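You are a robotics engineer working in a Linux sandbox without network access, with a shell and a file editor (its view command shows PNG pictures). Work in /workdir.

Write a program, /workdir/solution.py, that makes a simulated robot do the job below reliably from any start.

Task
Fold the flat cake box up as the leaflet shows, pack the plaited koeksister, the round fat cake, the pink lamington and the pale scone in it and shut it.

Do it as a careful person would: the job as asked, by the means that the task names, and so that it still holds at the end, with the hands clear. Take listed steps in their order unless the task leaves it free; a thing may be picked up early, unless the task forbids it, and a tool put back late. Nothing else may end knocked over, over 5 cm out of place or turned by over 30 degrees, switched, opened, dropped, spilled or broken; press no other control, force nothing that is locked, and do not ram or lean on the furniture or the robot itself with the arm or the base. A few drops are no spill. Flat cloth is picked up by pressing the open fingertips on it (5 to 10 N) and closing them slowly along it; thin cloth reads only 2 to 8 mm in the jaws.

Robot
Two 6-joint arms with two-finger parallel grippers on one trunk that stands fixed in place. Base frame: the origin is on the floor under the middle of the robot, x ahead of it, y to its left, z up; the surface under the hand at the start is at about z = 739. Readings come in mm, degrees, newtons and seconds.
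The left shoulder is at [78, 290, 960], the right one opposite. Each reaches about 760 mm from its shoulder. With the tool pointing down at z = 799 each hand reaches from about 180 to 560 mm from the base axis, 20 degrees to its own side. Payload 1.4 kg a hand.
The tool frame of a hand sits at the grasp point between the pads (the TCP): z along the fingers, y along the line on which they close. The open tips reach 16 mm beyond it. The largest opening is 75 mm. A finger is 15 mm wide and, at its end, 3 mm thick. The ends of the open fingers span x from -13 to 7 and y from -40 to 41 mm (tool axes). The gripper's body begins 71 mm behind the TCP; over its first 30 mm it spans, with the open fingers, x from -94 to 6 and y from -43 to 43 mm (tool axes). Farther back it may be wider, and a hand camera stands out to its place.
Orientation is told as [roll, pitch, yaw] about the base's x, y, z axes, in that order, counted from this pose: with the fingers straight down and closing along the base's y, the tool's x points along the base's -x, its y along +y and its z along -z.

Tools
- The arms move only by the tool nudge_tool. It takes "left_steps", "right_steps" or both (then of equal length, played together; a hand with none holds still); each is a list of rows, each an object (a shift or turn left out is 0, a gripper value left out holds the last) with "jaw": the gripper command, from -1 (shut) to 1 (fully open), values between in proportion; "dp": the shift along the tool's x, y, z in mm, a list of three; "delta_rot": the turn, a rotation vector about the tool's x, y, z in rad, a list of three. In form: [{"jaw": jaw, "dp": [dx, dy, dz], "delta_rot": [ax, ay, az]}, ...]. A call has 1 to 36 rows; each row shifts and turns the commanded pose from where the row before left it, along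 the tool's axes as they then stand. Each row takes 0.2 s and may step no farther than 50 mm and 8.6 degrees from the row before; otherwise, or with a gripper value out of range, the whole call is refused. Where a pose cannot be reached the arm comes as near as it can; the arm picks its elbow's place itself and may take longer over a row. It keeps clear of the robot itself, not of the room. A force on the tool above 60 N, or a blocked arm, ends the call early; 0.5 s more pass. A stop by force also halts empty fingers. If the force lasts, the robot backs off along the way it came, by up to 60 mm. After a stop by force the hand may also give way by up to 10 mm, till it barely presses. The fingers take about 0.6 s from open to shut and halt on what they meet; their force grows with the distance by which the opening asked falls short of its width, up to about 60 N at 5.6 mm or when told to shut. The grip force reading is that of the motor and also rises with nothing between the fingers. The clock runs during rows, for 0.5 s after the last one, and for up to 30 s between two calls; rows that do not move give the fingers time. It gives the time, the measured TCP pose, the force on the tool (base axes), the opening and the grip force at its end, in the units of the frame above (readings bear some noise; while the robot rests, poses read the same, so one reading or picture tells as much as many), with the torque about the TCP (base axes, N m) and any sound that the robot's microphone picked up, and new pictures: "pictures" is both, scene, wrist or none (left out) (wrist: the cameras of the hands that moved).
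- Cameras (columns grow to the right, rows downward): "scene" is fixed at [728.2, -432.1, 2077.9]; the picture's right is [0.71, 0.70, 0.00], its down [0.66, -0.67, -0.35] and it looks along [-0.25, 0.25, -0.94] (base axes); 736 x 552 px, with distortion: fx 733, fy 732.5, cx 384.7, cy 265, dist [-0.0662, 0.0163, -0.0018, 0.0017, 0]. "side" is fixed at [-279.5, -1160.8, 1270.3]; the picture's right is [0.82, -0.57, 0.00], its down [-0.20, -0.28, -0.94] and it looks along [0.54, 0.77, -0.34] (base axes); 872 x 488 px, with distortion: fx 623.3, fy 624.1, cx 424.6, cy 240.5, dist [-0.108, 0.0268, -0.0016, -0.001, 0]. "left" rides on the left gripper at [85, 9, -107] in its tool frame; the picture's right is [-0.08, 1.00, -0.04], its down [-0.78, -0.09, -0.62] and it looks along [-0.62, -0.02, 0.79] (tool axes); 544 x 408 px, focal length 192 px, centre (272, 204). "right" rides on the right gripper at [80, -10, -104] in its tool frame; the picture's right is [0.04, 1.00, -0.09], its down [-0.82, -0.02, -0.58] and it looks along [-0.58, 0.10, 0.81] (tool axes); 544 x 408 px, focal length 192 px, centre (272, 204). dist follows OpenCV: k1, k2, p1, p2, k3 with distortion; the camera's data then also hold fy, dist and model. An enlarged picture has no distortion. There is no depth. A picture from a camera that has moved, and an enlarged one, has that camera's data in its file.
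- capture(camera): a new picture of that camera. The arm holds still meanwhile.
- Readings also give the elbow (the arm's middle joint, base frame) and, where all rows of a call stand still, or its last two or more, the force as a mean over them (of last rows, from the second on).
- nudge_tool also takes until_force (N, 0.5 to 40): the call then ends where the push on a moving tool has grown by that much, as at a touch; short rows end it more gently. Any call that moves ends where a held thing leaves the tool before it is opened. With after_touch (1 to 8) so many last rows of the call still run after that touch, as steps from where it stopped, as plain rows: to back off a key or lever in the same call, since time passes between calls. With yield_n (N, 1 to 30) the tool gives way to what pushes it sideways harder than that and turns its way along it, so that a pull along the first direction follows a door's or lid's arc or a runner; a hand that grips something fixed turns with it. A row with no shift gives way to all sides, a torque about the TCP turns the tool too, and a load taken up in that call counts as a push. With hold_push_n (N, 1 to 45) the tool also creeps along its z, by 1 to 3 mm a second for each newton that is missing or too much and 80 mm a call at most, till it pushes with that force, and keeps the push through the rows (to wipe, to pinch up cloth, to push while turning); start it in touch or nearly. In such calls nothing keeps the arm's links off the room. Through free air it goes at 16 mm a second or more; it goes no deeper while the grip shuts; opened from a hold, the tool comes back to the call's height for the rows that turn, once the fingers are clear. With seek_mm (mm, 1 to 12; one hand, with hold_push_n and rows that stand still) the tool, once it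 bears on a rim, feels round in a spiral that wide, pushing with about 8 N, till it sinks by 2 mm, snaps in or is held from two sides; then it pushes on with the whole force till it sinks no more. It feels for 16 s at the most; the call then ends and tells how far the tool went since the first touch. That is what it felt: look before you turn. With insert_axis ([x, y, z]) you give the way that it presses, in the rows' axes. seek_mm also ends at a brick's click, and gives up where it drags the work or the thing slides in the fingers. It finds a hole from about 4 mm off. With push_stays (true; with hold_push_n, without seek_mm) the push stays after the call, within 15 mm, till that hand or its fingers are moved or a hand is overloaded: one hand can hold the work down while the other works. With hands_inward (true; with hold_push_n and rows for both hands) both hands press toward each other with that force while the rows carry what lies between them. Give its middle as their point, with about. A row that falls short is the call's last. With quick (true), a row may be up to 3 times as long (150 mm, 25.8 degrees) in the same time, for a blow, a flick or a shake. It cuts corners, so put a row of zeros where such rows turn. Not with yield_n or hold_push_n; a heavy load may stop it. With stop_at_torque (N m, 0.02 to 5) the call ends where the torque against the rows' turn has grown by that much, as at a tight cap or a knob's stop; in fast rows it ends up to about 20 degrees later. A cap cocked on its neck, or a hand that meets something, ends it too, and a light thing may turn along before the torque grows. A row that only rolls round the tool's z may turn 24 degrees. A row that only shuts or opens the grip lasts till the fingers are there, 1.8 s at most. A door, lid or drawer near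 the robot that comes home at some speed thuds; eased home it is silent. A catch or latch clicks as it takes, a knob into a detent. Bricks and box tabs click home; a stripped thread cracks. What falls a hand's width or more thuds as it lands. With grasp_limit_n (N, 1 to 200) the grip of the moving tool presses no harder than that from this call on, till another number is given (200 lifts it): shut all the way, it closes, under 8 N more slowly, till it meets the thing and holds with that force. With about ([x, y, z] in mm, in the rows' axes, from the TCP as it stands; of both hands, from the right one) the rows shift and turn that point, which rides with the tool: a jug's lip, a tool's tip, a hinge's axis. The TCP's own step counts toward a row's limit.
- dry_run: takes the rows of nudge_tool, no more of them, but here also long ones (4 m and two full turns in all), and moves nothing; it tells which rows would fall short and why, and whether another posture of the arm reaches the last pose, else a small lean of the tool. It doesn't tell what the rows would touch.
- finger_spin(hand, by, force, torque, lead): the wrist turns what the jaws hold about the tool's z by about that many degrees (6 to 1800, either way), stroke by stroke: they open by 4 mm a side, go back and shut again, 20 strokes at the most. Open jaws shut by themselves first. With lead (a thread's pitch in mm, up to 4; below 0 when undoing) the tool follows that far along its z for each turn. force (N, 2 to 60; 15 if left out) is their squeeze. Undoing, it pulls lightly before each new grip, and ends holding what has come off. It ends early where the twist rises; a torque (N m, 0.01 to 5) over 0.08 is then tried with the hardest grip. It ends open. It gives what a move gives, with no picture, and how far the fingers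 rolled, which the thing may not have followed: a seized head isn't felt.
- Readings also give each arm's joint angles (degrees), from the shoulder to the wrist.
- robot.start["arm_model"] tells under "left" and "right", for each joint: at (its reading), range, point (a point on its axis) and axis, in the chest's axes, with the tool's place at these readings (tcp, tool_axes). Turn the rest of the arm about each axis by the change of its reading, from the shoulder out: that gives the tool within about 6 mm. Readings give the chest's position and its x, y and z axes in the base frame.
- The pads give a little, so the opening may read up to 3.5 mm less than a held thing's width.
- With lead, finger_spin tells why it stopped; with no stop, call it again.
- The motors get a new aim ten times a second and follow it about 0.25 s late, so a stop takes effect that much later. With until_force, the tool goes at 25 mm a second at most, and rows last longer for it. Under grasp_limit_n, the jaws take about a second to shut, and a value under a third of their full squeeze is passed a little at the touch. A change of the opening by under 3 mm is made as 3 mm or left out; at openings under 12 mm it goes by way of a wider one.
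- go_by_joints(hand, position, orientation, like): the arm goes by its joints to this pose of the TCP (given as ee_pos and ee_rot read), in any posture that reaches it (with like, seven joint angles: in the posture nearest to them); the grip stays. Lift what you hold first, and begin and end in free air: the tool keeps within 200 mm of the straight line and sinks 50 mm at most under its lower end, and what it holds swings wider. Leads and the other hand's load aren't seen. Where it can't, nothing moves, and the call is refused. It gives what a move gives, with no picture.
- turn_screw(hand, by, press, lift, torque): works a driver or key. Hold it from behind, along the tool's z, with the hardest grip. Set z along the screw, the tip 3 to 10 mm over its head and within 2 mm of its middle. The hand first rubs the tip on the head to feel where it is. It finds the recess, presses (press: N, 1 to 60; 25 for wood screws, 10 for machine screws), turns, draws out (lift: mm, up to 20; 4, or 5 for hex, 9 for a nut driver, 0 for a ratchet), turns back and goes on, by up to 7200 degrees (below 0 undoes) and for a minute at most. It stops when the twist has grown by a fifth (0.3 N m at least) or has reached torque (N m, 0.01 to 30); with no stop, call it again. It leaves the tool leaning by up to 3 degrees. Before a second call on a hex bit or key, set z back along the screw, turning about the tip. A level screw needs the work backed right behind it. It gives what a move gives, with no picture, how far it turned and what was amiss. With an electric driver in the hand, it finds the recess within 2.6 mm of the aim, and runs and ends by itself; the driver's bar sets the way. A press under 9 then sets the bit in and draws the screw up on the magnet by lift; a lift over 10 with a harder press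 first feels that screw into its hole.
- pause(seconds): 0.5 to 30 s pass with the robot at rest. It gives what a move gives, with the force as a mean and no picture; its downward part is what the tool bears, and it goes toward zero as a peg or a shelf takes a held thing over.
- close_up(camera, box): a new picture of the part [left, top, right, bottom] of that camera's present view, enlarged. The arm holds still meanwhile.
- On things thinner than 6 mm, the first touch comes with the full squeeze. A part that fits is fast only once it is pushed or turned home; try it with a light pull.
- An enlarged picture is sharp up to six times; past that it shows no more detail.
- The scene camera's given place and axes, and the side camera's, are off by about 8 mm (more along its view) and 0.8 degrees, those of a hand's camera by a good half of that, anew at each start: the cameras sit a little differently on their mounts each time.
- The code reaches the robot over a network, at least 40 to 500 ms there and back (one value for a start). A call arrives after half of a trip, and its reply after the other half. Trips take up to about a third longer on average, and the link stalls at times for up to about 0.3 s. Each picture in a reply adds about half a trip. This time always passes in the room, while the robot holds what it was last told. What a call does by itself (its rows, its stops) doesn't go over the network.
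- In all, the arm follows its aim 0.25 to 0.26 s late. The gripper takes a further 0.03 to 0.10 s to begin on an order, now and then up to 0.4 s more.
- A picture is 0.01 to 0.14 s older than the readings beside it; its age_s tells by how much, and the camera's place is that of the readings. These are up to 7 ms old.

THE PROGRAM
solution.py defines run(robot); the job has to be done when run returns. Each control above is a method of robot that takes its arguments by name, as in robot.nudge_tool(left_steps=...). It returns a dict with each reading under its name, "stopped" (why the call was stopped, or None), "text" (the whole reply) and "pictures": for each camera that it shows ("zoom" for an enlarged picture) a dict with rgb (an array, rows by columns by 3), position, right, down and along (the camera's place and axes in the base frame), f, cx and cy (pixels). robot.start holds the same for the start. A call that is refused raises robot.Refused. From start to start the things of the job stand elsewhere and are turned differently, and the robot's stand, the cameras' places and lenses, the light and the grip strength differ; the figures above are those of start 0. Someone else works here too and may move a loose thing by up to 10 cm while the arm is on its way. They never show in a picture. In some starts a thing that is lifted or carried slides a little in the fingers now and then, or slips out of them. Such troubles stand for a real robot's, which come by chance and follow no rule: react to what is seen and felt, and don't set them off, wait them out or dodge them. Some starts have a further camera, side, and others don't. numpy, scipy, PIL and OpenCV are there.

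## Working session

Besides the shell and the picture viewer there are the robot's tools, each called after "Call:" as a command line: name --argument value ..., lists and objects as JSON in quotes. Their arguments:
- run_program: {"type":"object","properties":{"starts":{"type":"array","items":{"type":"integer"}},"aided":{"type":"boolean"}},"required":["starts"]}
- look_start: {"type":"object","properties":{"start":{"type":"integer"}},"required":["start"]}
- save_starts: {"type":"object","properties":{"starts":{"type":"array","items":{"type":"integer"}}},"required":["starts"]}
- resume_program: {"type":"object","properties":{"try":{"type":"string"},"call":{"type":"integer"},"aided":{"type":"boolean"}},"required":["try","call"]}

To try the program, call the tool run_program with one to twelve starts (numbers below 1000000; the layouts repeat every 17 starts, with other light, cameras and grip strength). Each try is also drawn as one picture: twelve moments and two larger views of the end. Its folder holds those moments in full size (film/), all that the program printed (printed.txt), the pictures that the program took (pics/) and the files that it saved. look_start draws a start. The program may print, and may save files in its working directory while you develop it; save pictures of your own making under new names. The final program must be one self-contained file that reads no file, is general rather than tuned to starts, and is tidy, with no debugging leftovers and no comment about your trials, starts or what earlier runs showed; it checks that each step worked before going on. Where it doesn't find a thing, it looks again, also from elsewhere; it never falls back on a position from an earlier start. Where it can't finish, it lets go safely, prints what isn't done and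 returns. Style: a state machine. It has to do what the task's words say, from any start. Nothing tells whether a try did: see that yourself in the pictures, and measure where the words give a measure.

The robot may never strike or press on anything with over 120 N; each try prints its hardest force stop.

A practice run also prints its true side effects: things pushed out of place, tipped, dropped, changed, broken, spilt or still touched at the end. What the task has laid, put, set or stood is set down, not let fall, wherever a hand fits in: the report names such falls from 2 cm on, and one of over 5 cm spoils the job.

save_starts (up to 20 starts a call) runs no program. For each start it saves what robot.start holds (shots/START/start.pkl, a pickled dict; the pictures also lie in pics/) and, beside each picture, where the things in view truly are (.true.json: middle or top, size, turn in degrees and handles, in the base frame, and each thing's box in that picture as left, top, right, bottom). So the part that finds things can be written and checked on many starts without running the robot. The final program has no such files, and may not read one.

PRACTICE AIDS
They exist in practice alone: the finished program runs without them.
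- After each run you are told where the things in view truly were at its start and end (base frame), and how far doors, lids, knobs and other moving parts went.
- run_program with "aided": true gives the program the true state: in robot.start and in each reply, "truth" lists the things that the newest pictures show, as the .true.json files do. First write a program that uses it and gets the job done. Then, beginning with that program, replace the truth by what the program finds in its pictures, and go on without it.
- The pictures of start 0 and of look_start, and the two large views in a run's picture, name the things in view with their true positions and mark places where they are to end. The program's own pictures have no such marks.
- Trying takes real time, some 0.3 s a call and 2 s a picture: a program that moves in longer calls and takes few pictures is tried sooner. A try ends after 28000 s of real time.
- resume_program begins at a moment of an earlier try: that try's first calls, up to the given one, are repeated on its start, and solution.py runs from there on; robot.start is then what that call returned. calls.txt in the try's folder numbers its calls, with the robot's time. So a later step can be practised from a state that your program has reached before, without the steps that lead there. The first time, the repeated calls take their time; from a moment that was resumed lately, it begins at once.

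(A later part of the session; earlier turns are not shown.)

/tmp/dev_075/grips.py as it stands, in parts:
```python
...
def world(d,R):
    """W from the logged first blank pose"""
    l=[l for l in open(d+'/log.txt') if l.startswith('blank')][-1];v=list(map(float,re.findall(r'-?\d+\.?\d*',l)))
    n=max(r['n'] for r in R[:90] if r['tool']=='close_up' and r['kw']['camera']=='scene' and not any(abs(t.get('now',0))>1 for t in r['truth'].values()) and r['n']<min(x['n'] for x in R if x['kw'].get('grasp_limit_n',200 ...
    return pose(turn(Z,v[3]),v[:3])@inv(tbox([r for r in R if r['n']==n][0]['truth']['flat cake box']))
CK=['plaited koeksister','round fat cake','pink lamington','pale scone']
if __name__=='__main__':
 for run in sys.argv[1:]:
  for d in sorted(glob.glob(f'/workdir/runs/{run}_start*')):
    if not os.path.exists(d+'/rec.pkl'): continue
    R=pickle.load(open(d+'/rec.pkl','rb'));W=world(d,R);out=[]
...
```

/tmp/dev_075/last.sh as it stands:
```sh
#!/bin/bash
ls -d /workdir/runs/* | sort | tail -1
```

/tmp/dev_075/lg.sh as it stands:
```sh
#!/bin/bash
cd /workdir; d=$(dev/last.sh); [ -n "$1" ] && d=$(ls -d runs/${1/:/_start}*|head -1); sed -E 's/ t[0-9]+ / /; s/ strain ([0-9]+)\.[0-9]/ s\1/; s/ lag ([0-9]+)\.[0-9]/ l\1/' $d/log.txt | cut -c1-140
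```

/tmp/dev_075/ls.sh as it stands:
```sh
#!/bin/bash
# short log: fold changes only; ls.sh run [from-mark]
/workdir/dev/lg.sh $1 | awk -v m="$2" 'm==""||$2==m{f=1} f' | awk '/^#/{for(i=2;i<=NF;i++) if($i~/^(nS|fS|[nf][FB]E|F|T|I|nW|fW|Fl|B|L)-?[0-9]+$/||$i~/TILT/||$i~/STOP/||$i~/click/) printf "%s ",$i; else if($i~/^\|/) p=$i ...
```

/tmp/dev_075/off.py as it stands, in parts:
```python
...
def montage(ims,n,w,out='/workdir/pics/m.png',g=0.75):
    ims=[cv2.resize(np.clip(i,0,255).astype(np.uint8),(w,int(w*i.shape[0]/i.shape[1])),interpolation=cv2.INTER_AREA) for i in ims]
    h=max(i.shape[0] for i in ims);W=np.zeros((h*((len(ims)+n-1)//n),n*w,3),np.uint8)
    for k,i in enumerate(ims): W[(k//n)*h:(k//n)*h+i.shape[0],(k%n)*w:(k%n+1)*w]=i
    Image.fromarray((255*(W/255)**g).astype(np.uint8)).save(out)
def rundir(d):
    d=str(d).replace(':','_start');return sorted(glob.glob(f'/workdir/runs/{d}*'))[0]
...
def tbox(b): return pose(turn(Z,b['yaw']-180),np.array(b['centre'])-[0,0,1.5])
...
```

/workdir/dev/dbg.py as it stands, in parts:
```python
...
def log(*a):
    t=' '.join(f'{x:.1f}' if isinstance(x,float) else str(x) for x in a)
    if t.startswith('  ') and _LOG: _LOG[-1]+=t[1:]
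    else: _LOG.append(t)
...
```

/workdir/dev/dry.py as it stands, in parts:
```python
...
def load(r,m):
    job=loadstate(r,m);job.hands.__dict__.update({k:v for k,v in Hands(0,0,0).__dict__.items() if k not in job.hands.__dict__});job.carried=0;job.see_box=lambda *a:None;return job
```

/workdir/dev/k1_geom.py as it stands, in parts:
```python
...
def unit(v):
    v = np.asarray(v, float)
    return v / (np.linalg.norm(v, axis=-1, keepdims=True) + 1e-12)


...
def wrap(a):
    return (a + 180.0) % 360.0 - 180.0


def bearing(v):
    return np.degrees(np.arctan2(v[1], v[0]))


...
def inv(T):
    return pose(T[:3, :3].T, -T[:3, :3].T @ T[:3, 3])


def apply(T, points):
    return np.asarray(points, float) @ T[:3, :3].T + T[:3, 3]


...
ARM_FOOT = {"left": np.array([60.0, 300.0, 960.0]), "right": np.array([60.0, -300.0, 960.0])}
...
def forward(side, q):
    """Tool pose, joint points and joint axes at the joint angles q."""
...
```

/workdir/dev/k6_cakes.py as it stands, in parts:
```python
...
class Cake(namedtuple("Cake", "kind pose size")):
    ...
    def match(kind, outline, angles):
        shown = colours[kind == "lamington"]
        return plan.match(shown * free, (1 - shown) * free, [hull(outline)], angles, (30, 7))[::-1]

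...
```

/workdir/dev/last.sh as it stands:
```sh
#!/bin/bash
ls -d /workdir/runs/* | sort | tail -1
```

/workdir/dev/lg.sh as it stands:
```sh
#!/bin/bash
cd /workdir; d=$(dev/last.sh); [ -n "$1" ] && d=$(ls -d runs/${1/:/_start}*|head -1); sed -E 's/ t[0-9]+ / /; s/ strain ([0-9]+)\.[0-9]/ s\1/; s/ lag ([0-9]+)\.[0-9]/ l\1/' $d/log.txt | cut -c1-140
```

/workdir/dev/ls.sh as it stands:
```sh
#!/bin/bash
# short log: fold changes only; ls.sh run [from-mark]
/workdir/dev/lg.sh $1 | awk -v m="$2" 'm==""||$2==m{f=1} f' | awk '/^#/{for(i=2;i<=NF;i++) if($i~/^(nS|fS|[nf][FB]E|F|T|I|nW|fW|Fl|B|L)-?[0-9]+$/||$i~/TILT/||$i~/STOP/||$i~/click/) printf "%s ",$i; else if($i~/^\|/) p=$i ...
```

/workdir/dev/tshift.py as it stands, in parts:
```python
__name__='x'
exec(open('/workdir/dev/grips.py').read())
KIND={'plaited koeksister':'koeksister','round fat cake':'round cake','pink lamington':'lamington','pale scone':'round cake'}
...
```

```bash
cd /workdir; dev/ls.sh 085:223 raise_back 2>&1 | cut -c1-200 | sed -n '1,32p'; echo; dev/lg.sh 085:222 | awk '/== pack2/{f=1} /== pack3/{print;f=0} f'; dev/lg.sh 085:222 | awk '/== pack /{f=1} /== put_tray_back3/{print;exit} f'; grep -rl "dropped" runs/0[78]*/*.txt | head
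```

```text
 == raise_back 546
tray 9.1  r [463 120  26] 9.3  r [578  63  26] 9.2  k [652  41  21] 9.0  l [545 123  26] 9.2
plan round cake 20 4 48.0
 == pack1 562
tray 9.3  r [578  63  26] 9.2  k [652  40  21] 9.0  l [545 123  26] 9.2  r [ 466 -152   29] 8.8
plan round cake 12 11 53.4
|434,-126 y2 == pack2 579
tray 9.4  k [652  42  21] 9.0  r [ 469 -150   29] 8.7  r [ 399 -153   26] 8.5  l [546 124  26] 9.2
plan lamington 19 11 54.9
<q0.50 4s ERR:Fl=64(56)> |435,-126 y2 == pack3 596
tray 9.4  k [653  43  21] 8.9  r [ 469 -151   29] 8.6  r [ 398 -154   26] 8.4  l [469 -95  26] 9.5
plan koeksister 0 0 0.0
plan koeksister 0 0 0.0
tray 36.0 [421.6 151.5 767.4] [  0.   0. -10.]
 == pack4 611
tray 9.2  r [ 398 -154   26] 8.7  k [584  70  21] 8.8  l [469 -95  26] 9.4  r [ 469 -151   29] 8.5
plan koeksister 0 0 0.0
plan koeksister 0 0 0.0
TROUBLE no hand can get at a cake
 == pack5 615
tray 9.2  k [583  70  21] 8.9  r [ 469 -151   29] 8.7  r [ 398 -154   26] 8.6  l [469 -95  26] 9.4
plan koeksister 0 0 0.0
plan koeksister 0 0 0.0
TROUBLE no hand can get at a cake
 == pack6 625
tray 9.2  k [583  70  21] 8.9  l [469 -95  26] 9.5  r [ 469 -151   29] 8.5  r [ 398 -154   26] 8.5
plan koeksister 0 0 0.0
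plan koeksister 0 0 0.0
TROUBLE no hand can get at a cake
 == pack7 635
<q0.50 4s ERR:Fl=63(56)> tray 9.2  k [583  70  21] 8.9  l [469 -95  26] 9.4  r [ 398 -154   26] 8.5  r [ 469 -151   29] 8.5
plan koeksister 0 0 0.0

== pack2 549 cpu 211.5 334
#550 r[-115 -66 186] F[1 -2 0] w75
#551 l[-134 343 269] F[0 -1 -2] w75
tray 9.1  k [587 121  21] 8.6  r [676 -86  29] 9.0  r [ 421 -179   29] 8.4  l [650 -29  27] 8.9
#553 r[-159 -355 182] F[0 3 -2] w75
plan round cake 0 0 0.0
plan round cake 0 0 0.0
plan lamington 0 0 0.0
plan lamington 0 0 0.0
plan koeksister 9 15 57.1
#554 l[183 268 55] F[2 -1 2] w50 shift [-4, 2, 0] 9.3330765
#556 l[182 269 8] F[-2 0 1] w50
#557 l[180 270 6] F[0 0 0] w28 g4
#558 l[170 274 74] F[6 -2 0] w28 g4
#559 l[-41 33 75] F[2 -3 -1] w28 g4
#560 l[-34 20 6] F[0 -1 1] w28 g3
#561 l[-40 31 75] F[3 -3 0] w41
#562 r[-102 -269 186] F[1 -1 0] w75
#563 l[-131 344 195] F[2 -1 0] w75
see q0.48 4s
== pack3 566 cpu 218.7 334
== pack 617 cpu 240.2 334
tray 29.9 [431.9 128.5 765.7] [ 2.6 -4.2 -8.7]
#618 l[32 261 53] F[-4 1 0] w44
#619 l[31 263 6] F[1 0 3] w44
#620 l[35 264 6] F[-1 0 1] w3 g22
#621 l[31 264 7] F[2 -2 -5] w3 g22 s5 l7
#622 l[33 260 5] F[-9 2 2] w3 g24 s31 l33
#623 l[36 260 5] F[-5 3 -1] w3 g23
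TROUBLE something holds the left hand back
== put_tray_back1 623 cpu 241.5 334
#624 l[30 272 72] F[-1 -1 -1] w18
#625 l[30 272 71] F[-1 0 0] w18
#626 r[-115 -66 184] F[0 -1 0] w75
#627 r[-84 -167 189] F[1 1 1] w75
#628 l[-169 269 195] F[-1 0 0] w74
see q0.49 4s
tray 29.9 [431.9 128.5 765.7] [ 2.6 -4.2 -8.7]
#632 l[36 260 52] F[1 0 1] w44
#633 l[33 262 5] F[-7 0 6] w44
#634 l[36 262 6] F[0 1 2] w3 g23
#635 l[32 264 6] F[8 -3 -6] w3 g23 s6 l8
#636 l[38 260 4] F[-11 4 1] w3 g24 s26 l29
#637 l[40 260 5] F[4 -1 2] w3 g23
TROUBLE something holds the left hand back
== put_tray_back2 637 cpu 246.6 334
#638 l[32 271 72] F[-1 1 -2] w18
#639 l[32 272 71] F[1 0 0] w18
#640 r[-84 -167 189] F[0 1 0] w75
#641 l[-167 268 195] F[-4 1 -3] w75
see q0.49 4s
tray 29.9 [431.9 128.5 765.7] [ 2.6 -4.2 -8.7]
#645 l[35 262 52] F[-2 -1 0] w44
#646 l[31 262 5] F[-2 2 6] w44
#647 l[35 265 6] F[0 0 3] w3 g23
#648 l[31 264 7] F[2 0 -5] w3 g22 s5 l7
#649 l[35 260 4] F[-11 4 1] w3 g24 s29 l31
#650 l[43 258 5] F[-7 2 2] w3 g23
TROUBLE something holds the left hand back
== put_tray_back3 650 cpu 251.9 334
```

```bash
cd /workdir; python3 - <<'EOF'
exec(open('/workdir/dev/off.py').read())
ims=[]
for r in ('085:223','085:222'):
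    d=rundir(r);fs=sorted(glob.glob(d+'/film/*'));print([f.split('/')[-1] for f in fs[-4:]])
    ims+=[np.array(Image.open(f).convert('RGB')) for f in fs[-2:]]
montage(ims,2,640)
EOF
```

```text
['08_1033s.png', '09_1275s.png', '10_1495s.png', '11_1764s.png']
['08_1015s.png', '09_1252s.png', '10_1467s.png', '11_1729s.png']
```

View /workdir/pics/m.png

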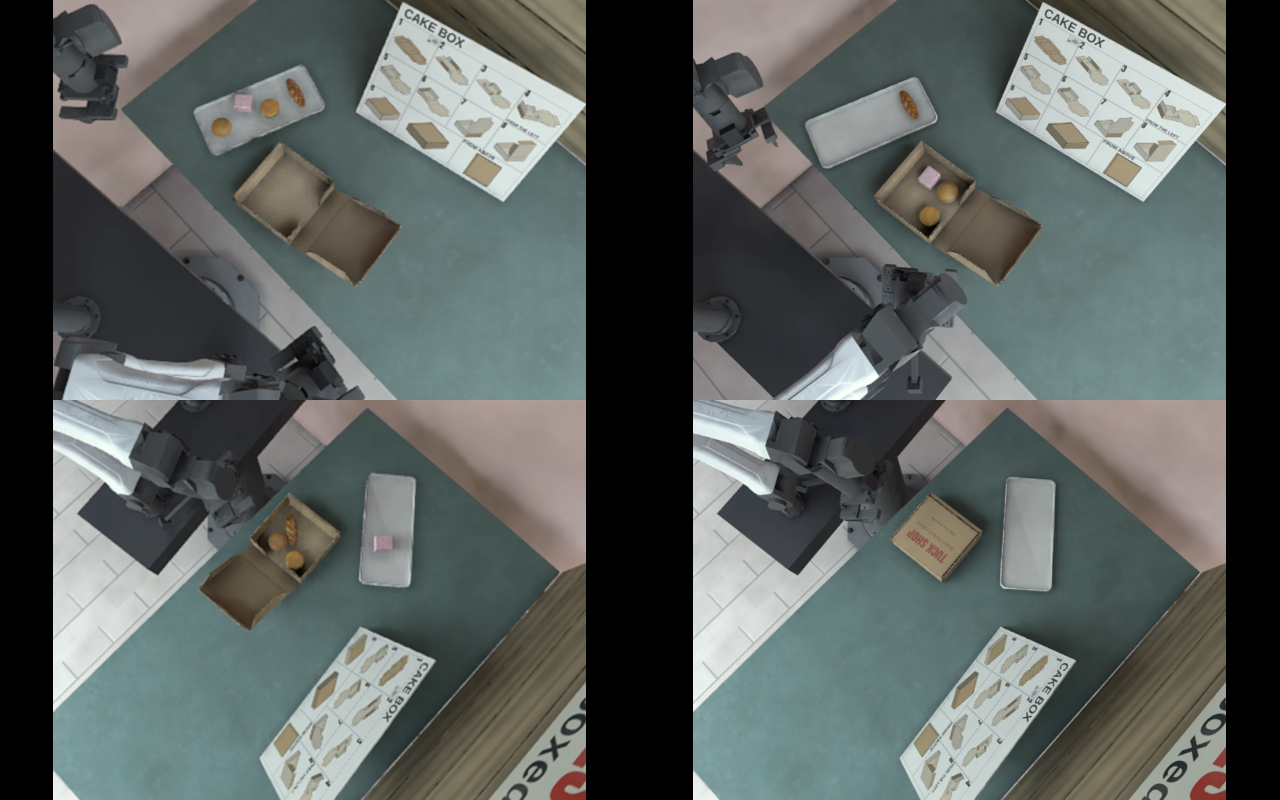

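```bash
cd /workdir; cat > /tmp/t.py <<'EOF'
exec(open('/workdir/dev/grips.py').read().replace("__name__=='__main__'","0"))
for run in sys.argv[1:]:
  for d in sorted(glob.glob(f'/workdir/runs/{run}_start*')):
    if not os.path.exists(d+'/rec.pkl'): continue
    R=pickle.load(open(d+'/rec.pkl','rb'));L=open(d+'/log.txt').read().split('\n');N={r['n']:i for i,r in enumerate(R)}
    home=next((r['truth']['enamel cake tray'] for r in R if 'enamel cake tray' in r['truth']),None)
    for j,l in enumerate(L):
        if re.match(r'tray -?[\d.]+ \[',l) and L[j+1].startswith('#'):
            i=N[int(L[j+1].split()[0][1:])]
            g=next((k for k in range(i,i+6) if R[k]['kw'].get('grasp_limit_n')==20),None)
            if g is None: continue
            e=next(k for k in range(g+1,g+20) if R[k]['arms']['left']['width']>8)
            t0,t1=R[g-1]['truth']['enamel cake tray'],R[e]['truth']['enamel cake tray'];a=R[g]['arms']['left']
            aim=forward('left',R[e-2]['arms']['left']['aim'])[0][:3,3]-forward('left',a['aim'])[0][:3,3] if e-2>g else forward('left',R[e-1]['arms']['left']['aim'])[0][:3,3]-forward('left',a['aim'])[0][:3,3]
            u=unit(aim*(1,1,0));p=apply(inv(tbox(t0)),a['pose'][:3,3])
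            print(d[14:17],d[23:],R[g]['n'],f"dir{bearing(u):.0f} r{np.linalg.norm((a['pose'][:3,3]-ARM_FOOT['left'])[:2]):.0f} at{p[:2].round().astype(int)} lean{np.degrees(np.arcsin(a['pose'][:3,2]@u)):.0f} y.u{abs(a['pose'][:3,1]@u):.1f} moved",np.linalg.norm(np.subtract(t1['centre'],t0['centre'])).round(),wrap(t1['yaw']-t0['yaw']),'F',*[f"{R[k]['arms']['left']['force']@u:.0f}/{R[k]['arms']['left']['force'][2]:.0f}" for k in range(g,e)],'off',np.linalg.norm(np.subtract(t1['centre'],home['centre'])).round())
print(home)
EOF
python3 /tmp/t.py 082 085 | sed 's/  */ /g'; grep -n "TRAY_SIZE\|TRAY_RIM" dev/k4_scene.py | head -4; grep -n "ARM_FOOT =" dev/k1_geom.py
```

```text
082 205 494 dir152 r534 at[-100 150] lean-27 y.u0.5 moved 68.0 0.0 F -4/3 -4/-2 5/-0 off 68.0
082 205 538 dir151 r474 at[-98 143] lean-14 y.u0.4 moved 67.0 0.0 F -1/4 -5/-0 4/0 off 135.0
082 205 585 dir-20 r440 at[-98 107] lean25 y.u0.6 moved 122.0 0.0 F 0/4 -4/3 11/-1 off 16.0
082 210 607 dir170 r557 at[-74 -36] lean-16 y.u0.8 moved 67.0 0.0 F 5/0 -4/-1 7/0 off 67.0
082 210 637 dir172 r475 at[-75 -64] lean-0 y.u0.8 moved 68.0 -1.0 F 3/1 -4/-1 2/1 off 135.0
082 210 666 dir-10 r423 at[-73 -36] lean15 y.u0.9 moved 125.0 -1.0 F 0/2 13/-0 15/-1 off 11.0
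082 211 573 dir174 r492 at[72 41] lean0 y.u0.8 moved 70.0 -1.0 F -3/3 -3/-2 10/2 off 70.0
082 211 600 dir-8 r423 at[71 39] lean-0 y.u0.8 moved 65.0 0.0 F -0/1 -5/0 3/1 off 6.0
082 212 575 dir165 r408 at[ 52 -163] lean0 y.u0.4 moved 73.0 0.0 F 2/0 -2/-2 -4/-3 off 73.0
082 212 602 dir-13 r371 at[ 52 -123] lean-0 y.u0.5 moved 71.0 -1.0 F -2/1 -5/-0 7/-1 off 6.0
082 214 622 dir170 r339 at[ -8 -166] lean0 y.u1.0 moved 70.0 1.0 F -1/2 -2/-2 2/1 off 70.0
082 214 649 dir-13 r267 at[ -13 -168] lean-1 y.u1.0 moved 75.0 0.0 F -2/-0 -2/-1 -3/0 off 4.0
082 216 643 dir170 r561 at[66 56] lean-15 y.u0.9 moved 72.0 0.0 F -3/2 -3/-1 -4/1 off 71.0
082 216 689 dir172 r495 at[65 48] lean0 y.u0.8 moved 74.0 0.0 F 4/2 -3/-1 -11/-2 off 144.0
082 216 699 dir172 r422 at[65 47] lean0 y.u0.9 moved 73.0 0.0 F 2/2 -3/-2 2/1 off 216.0
082 216 709 dir172 r350 at[65 47] lean0 y.u0.9 moved 76.0 0.0 F -3/4 -2/-3 -2/-1 off 292.0
082 216 719 dir172 r438 at[-82 -28] lean0 y.u0.9 moved 69.0 0.0 F 4/2 -3/-2 -0/0 off 361.0
082 216 729 dir171 r370 at[-82 -30] lean0 y.u0.9 moved 63.0 0.0 F -1/2 -2/-1 3/2 off 424.0
082 222 497 dir155 r555 at[-65 147] lean-25 y.u0.5 moved 61.0 0.0 F -3/3 -5/-3 4/5 off 61.0
082 222 543 dir154 r535 at[-65 97] lean-13 y.u0.5 moved 62.0 0.0 F 4/2 -5/-3 8/2 off 123.0
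082 222 620 dir-23 r433 at[-65 145] lean24 y.u0.6 moved 50.0 2.0 F 2/3 -12/8 -1/0 off 74.0
082 222 628 dir-24 r483 at[-65 143] lean26 y.u0.5 moved 22.0 0.0 F 1/1 -9/6 12/-0 off 52.0
082 222 636 dir-19 r505 at[-70 141] lean25 y.u0.6 moved 1.0 1.0 F -1/2 -12/7 13/-1 off 52.0
082 222 644 dir-18 r504 at[-68 142] lean25 y.u0.6 moved 4.0 0.0 F 0/1 -14/7 11/-1 off 49.0
082 222 652 dir-17 r503 at[-69 147] lean24 y.u0.6 moved 2.0 0.0 F -2/1 -12/7 -7/1 off 51.0
082 222 660 dir-16 r506 at[-68 141] lean24 y.u0.6 moved 2.0 0.0 F -2/2 -11/5 7/-0 off 48.0
085 210 548 dir170 r556 at[-76 -35] lean-15 y.u0.8 moved 70.0 1.0 F -4/2 16/-0 -16/-4 -13/-6 -5/-4 -7/-5 -3/-5 10/2 off 70.0
085 210 580 dir173 r473 at[-74 -63] lean-0 y.u0.8 moved 77.0 0.0 F -4/0 -1/-4 -9/-4 -9/-5 -12/-7 -7/-5 10/-3 -6/-2 off 147.0
085 210 615 dir-10 r410 at[-75 -34] lean14 y.u0.9 moved 146.0 -1.0 F -1/2 -1/-3 -6/-1 3/-3 -10/-1 -15/-2 19/-5 -9/0 off 2.0
085 216 608 dir170 r561 at[66 55] lean-14 y.u0.9 moved 74.0 0.0 F -3/3 13/-1 -15/-3 -10/-4 -14/-6 -5/-2 -4/-3 -2/1 off 74.0
085 216 691 dir169 r492 at[65 49] lean-0 y.u0.9 moved 73.0 1.0 F -1/2 15/0 -8/-2 -8/-4 -9/-4 -6/-4 -9/-4 8/1 off 146.0
085 216 722 dir-10 r416 at[65 55] lean14 y.u0.9 moved 142.0 -1.0 F 1/2 -0/-3 -6/-0 -8/-1 -7/-1 -12/-2 -6/-2 3/1 off 4.0
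085 222 524 dir157 r555 at[-66 146] lean-24 y.u0.6 moved 75.0 -1.0 F -3/3 12/-2 -16/-6 -13/-6 -13/-5 -6/-5 2/-4 2/-1 off 75.0
085 222 572 dir155 r519 at[-67 99] lean-13 y.u0.5 moved 72.0 0.0 F 0/1 -10/-4 -9/-4 -7/-4 -7/-4 -8/-4 -1/-5 10/1 off 147.0
085 222 620 dir-26 r410 at[-67 143] lean25 y.u0.5 moved 2.0 1.0 F -1/1 2/-5 -9/2 -6/-1 off 146.0
085 222 634 dir-24 r411 at[-64 145] lean25 y.u0.5 moved 4.0 0.0 F -1/2 9/-6 -11/1 4/2 off 141.0
085 222 647 dir-27 r410 at[-66 151] lean26 y.u0.5 moved 9.0 0.0 F -0/3 1/-5 -12/1 -7/2 off 133.0
085 222 660 dir-24 r417 at[-66 153] lean26 y.u0.5 moved 11.0 0.0 F 2/1 5/-4 -13/6 -2/0 off 144.0
085 222 673 dir-23 r408 at[-64 151] lean24 y.u0.6 moved 5.0 -1.0 F -2/3 0/-4 -15/4 9/-1 off 139.0
085 223 603 dir157 r388 at[ -9 -164] lean0 y.u1.0 moved 77.0 0.0 F -1/3 2/-2 -4/-3 -2/-2 -4/-2 -2/1 -0/-1 -4/-3 off 77.0
085 224 616 dir161 r404 at[ 54 -170] lean-0 y.u1.0 moved 76.0 0.0 F -1/1 -0/-7 -4/-3 -4/-3 -4/-3 -3/-4 4/-1 2/-0 off 76.0
085 224 631 dir98 r601 at[ 76 107] lean-18 y.u0.8 moved 68.0 1.0 F 3/2 7/-1 -1/-2 -5/-3 -7/-5 -4/-4 -3/-4 5/2 off 134.0
085 224 662 dir-35 r294 at[ 20 -172] lean-2 y.u1.0 moved 131.0 0.0 F 1/1 4/-6 3/-4 4/-3 -7/-0 -10/-0 -2/1 -0/0 off 9.0
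085 227 689 dir169 r569 at[-55 -44] lean-15 y.u0.9 moved 68.0 2.0 F 5/2 -0/-1 -10/-2 -7/-3 -11/-3 -7/-4 -6/-4 4/-0 off 68.0
085 227 721 dir169 r505 at[-55 -35] lean-0 y.u0.9 moved 68.0 0.0 F 1/2 6/-3 -17/-4 -13/-4 -13/-5 -10/-5 1/-3 3/-0 off 136.0
085 227 751 dir-10 r435 at[-55 -41] lean15 y.u0.9 moved 133.0 -3.0 F -3/2 5/-5 -6/0 -0/-0 -8/-2 -14/-1 -9/-2 -1/1 off 5.0
085 228 574 dir171 r492 at[57 62] lean-1 y.u0.9 moved 78.0 0.0 F -4/2 -15/-4 -16/-4 -6/-3 -6/-3 -6/-4 -5/-2 2/-0 off 78.0
085 228 639 dir-3 r408 at[61 64] lean0 y.u0.8 moved 78.0 -1.0 F -2/0 8/-5 -9/-1 -9/-1 -9/-0 -18/0 -15/-1 13/-1 off 5.0
{'name': 'enamel cake tray', 'centre': [631.0, 239.0, 747.0], 'size': [144.0, 301.0, 12.0], 'yaw': -40.0, 'tilt': 0, 'foot_top_z': [741.0, 753.0], 'n': 1}
6:TRAY_SIZE, TRAY_RIM, TRAY_FLOOR = np.array([320.0, 132.0]), 12.0, 5.0
35:    plan = Plan(view, corner[2, 3] + TRAY_RIM)
37:    size = 2 * before.half[:2] - 8 if before else TRAY_SIZE
53:    return Block(frame @ pose(p=(*(high - low) / 2, -TRAY_RIM)), np.r_[(high + low) / 2 + 4, TRAY_RIM])
108:ARM_FOOT = {"left": np.array([60.0, 300.0, 960.0]), "right": np.array([60.0, -300.0, 960.0])}
```

```bash
cd /workdir; python3 /tmp/g3.py 070 074 075 076 082 2>&1 | fold -w 220; sed -n 28,56p dev/k4_scene.py; sed -n '/^class Place/,/^def survey/p' dev/k4_scene.py
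```

```text
round fat cake 0:+0 0:+0 0:+0 0:+1 0:+1 0:+1 0:+1 0:+1 0:+2 0:+2 0:+2 0:+3 0:+4 0:+5 0:-0 0:-1 0:-1 0:-1 0:-1 0:-5 6:+1 6:+1 6:-1 6:-1 6:-2 6:-2[LOST 082:210 call[1] ['9'] dy24] 6:-3 6:-3 6:-4 12:-1 12:-2 12:-3 12:-3 12:
-4[LOST 074:4321 call[1] ['8'] dy14] 12:-6 12:-6 12:-7 12:-7 12:-8 13:-4
pale scone 0:+0 0:+0 0:+0 0:+0 0:+1 0:+1 0:+1 0:+1 0:+1 0:+2 0:+2[LOST 074:7 call[1] ['9'] dy26] 0:+5 0:-0 0:-0 0:-1 0:-1 0:-2 0:-2 0:-3 0:-3 0:-5 1:+1 5:-1 6:+0 6:-1 6:-1 6:-2 6:-3 6:-4 12:-4 12:-5 12:-5 12:-6 12:-6 12:
-6[LOST 076:113 call[1] ['9'] dy-12] 12:-7 12:-7[LOST 076:113 call[2] ['9'] dy-4] 12:-8
pink lamington 0:+0 0:+0 0:+0 0:+0 0:+1 0:+1 0:+1 0:+2 0:+2 0:+3 0:+3 0:+3 0:+3 0:+3 0:+3 0:+4 0:+5 0:-0 0:-0 0:-1 0:-1 0:-1 0:-1 0:-2 0:-3 0:-3 0:-3 11:-4 11:-4 11:-4 11:-4 11:-4 11:-4 11:-5[LOST 075:108 call[2] ['2'] d
y-3] 11:-6 22:-10 22:-7 22:-8[LOST 082:216 call[1] ['4'] dy-1] 22:-9[LOST 082:222 call[1] ['5'] dy-2]
plaited koeksister 0:+0 0:+1 0:+1 0:-0 0:-1 0:-1 0:-1 0:-1 0:-2 0:-2 0:-2 0:-2 0:-2 0:-2[LOST 074:15 call[1] ['9'] dy-1] 0:-3 0:-3 0:-3 0:-3 0:-3 0:-3 0:-3 0:-4 0:-4 0:-4 0:-4 0:-4 0:-5 0:-5 6:-4 6:-4 6:-4 11:-3 12:-2 12
:-3 12:-5 12:-6 13:-10
    frame, score = plan.match(white, bare, [rectangle((24, LEAFLET_WIDTH))], range(-45, 46, 2), (24, 16), (-1, 0))
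    log('  leaf',score*10)
    return frame @ pose(p=(-12, 0, 0))


def find_tray(view, corner, before=None):
    """The tray as a block; where a side of it doesn't show, its size is taken to be as before."""
    plan = Plan(view, corner[2, 3] + TRAY_RIM)
    plan.shown &= (apply(inv(corner), plan.points)[..., :2] * (1, -1) > 4).all(-1)
    size = 2 * before.half[:2] - 8 if before else TRAY_SIZE
    bare = view.palette.is_table(plan.tint)
    pale = ~bare & ~view.palette.is_card(plan.tint) & (plan.rgb[..., 0] > np.median(plan.rgb[bare & plan.shown, 0]))
    pale |= plan.tint[..., 0] > view.palette.card[0] + 0.1
    frame, score = plan.match(pale, bare, [rectangle(size)], range(0, 180, 2), (70, 20))
    log('tray',score*10)
    if score < 0.35:
        raise Trouble("the tray isn't to be seen")
    local, votes = apply(inv(frame), plan.points[plan.shown])[:, :2], (1 * pale - bare)[plan.shown]

    def side(axis, sign):
        band = (np.abs(local[:, 1 - axis]) < 0.4 * size[1 - axis]) & (sign * local[:, axis] > 0)
        beyond = sign * local[band, axis] - size[axis] / 2
        return size[axis] / 2 + max(range(-26, 27), key=lambda more: votes[band][beyond < more].sum() - abs(more))

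    low, high = (np.array([side(0, sign), side(1, sign)]) for sign in (-1, 1))
    return Block(frame @ pose(p=(*(high - low) / 2, -TRAY_RIM)), np.r_[(high + low) / 2 + 4, TRAY_RIM])


def find_fixtures(view, z):
class Place:
    """A pose for the box near the one that the arms like: clear of the fixtures, and well on the table.

    A fingertip that closes on the point pried must not have to climb the table's edge."""

    LEEWAY = np.array([14.0, 45.0, 5.0])

    def __init__(self, box, fixtures, corner, liked, pried):
        self.fixtures, self.corner, self.liked, self.pried = fixtures, corner, liked, pried
        self.rim = apply(inv(box.pose), box.points())
        self.pose = min((shifted(slid(liked + self.LEEWAY * off), box.pose[2, 3] * Z)
                         for off in itertools.product(np.linspace(-2.8, 2.8, 15), repeat=3)), key=self.cost)

    def cost(self, T):
        balls = np.c_[apply(T, self.rim), np.zeros(len(self.rim))]
        inset = apply(inv(self.corner) @ T, [(-SIDE_X, 70, 0), (-SIDE_X, -250, 0), (*self.pried, 0)])[:, 0]
        lacks = np.array([30 - block_gap(balls, [self.fixtures["tray"]]), 50 - block_gap(balls, [self.fixtures["leaflet"]]),
                          22 - inset[:2].min(), 14 - abs(inset[2] - 4)])
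        off = (np.r_[T[:2, 3], bearing(T[:, 0])] - self.liked) / self.LEEWAY
        return off @ off + (np.maximum(lacks, 0) ** 2).sum() / 50

    def suits(self, T):
        return self.cost(T) < self.cost(self.pose) + 4

    def overhangs(self, T):
        return apply(inv(self.corner), T[:3, 3])[0] < SIDE_X


# ---------------------------------------------------------------- getting to know an arm by its pictures of the flat blank

def tip_corners(width):
    return np.array([[5.5, sign * (width / 2 + 1.1), 15.7] for sign in (-1, 1)])


def find_tips(view, mount, width):
    """The directions in which a hand's camera sees its two dark fingertips against a lighter ground, or None."""
    found = []
    grey = cv2.GaussianBlur(view.rgb[..., :2].mean(-1), (0, 0), 0.8)
    rows, columns = np.indices(grey.shape)
    for corner in tip_corners(width):
        tip, shank = view.project(np.array([corner, corner - (4, 0, 25)]), mount)
        length, ahead = np.linalg.norm(tip - shank), unit(tip - shank)
        near = np.hypot(columns - tip[0], rows - tip[1]) < 1.1 * length
        dark, light = np.percentile(grey[near], (2, 60))
        labels, count = ndimage.label(ndimage.binary_opening(near & (grey < (dark + light) / 2)))
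        if count == 0 or light < 1.6 * dark:
            return None
        finger = np.argwhere(labels == 1 + np.argmax(np.bincount(labels.ravel())[1:]))[:, ::-1]
        reach = finger @ ahead
        end = finger[reach > reach.max() - 0.05 * length].mean(0)
        found.append(end + (reach.max() - end @ ahead) * ahead)
        if np.linalg.norm(found[-1] - tip) > 0.85 * length:
            return None
    return (np.array(found) - view.centre) / view.focal


def fit_arm(arm):
    """Fit the arm's errors to its sightings (joints, camera pose) and to its fingertips' directions; gives the misses in mm."""
    def misses(errors):
        arm.set_errors(errors)
        parts = []
        for q, camera in arm.sightings:
            off = inv(arm.true(q) @ pose(p=TIP)) @ camera @ inv(arm.mount) @ pose(p=TIP)
            parts.append(np.r_[off[:3, 3] / 0.7, np.degrees(log_rot(off[:3, :3])) / 0.15])
        for width, directions in arm.tips:
            tips = apply(inv(arm.mount), tip_corners(width))
            parts.append(450 * (tips[:, :2] / tips[:, 2:] - directions).ravel())
        return np.concatenate(parts + [errors])

    fit = least_squares(misses, arm.errors, loss="soft_l1", f_scale=2.0, max_nfev=12)
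    return 0.7 * np.linalg.norm(misses(fit.x)[:6 * len(arm.sightings)].reshape(-1, 6)[:, :3], axis=1)


def survey_steps(room, arm, around, count):
```

```bash
cd /workdir
cp dev/k6_cakes.py dev/old/k6_085.py; cp dev/k7_job.py dev/old/k7_085.py; cat dev/ed.py; sed -n '/^def find_fixtures/,/^class Place/p' dev/k4_scene.py; sed -n '/^def slid/,/^def /p;/^def blend/,/^def /p' dev/k1_geom.py
```

```text
def ed(f,*pairs):
    import glob
    p=glob.glob(f'/workdir/dev/{f}*.py')[0];s=open(p).read()
    for a,b in zip(pairs[::2],pairs[1::2]):
        if isinstance(a,tuple): i=s.index(a[0]);a=s[i:s.index(a[1],i+1) if a[1] else len(s)]
        assert s.count(a)==1,(s.count(a),a)
        s=s.replace(a,b)
    open(p,'w').write(s)
def find_fixtures(view, z):
    """The table's near left corner, and blocks for the wall beside it, the leaflet's stand and the tray."""
    plan = Plan(view, z)
    bare = ndimage.binary_opening(plan.shown & view.palette.is_table(plan.tint), iterations=2)
    labels, _ = ndimage.label(bare)
    corner = table_corner(plan.points[bare & (np.bincount(labels.ravel())[labels] > 0.01 * bare.sum())])
    tray = find_tray(view, corner)
    stand = find_leaflet(plan, view.palette, tray) @ pose(turn(Y, LEAFLET_LEAN)) @ pose(p=(60, 0, LEAFLET_HEIGHT / 2))
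    return corner, {"wall": Block(corner @ pose(p=(0, 100, 400)), np.array([900, 100, 700])), "tray": tray,
                    "leaflet": Block(stand, np.array([60, LEAFLET_WIDTH / 2 + 10, LEAFLET_HEIGHT / 2]))}


class Place:
def blend(A, B, s):
    R = A[:3, :3] @ rotvec(s * log_rot(A[:3, :3].T @ B[:3, :3]))
    return pose(R, (1 - s) * A[:3, 3] + s * B[:3, 3])


def gap(A, B):
```

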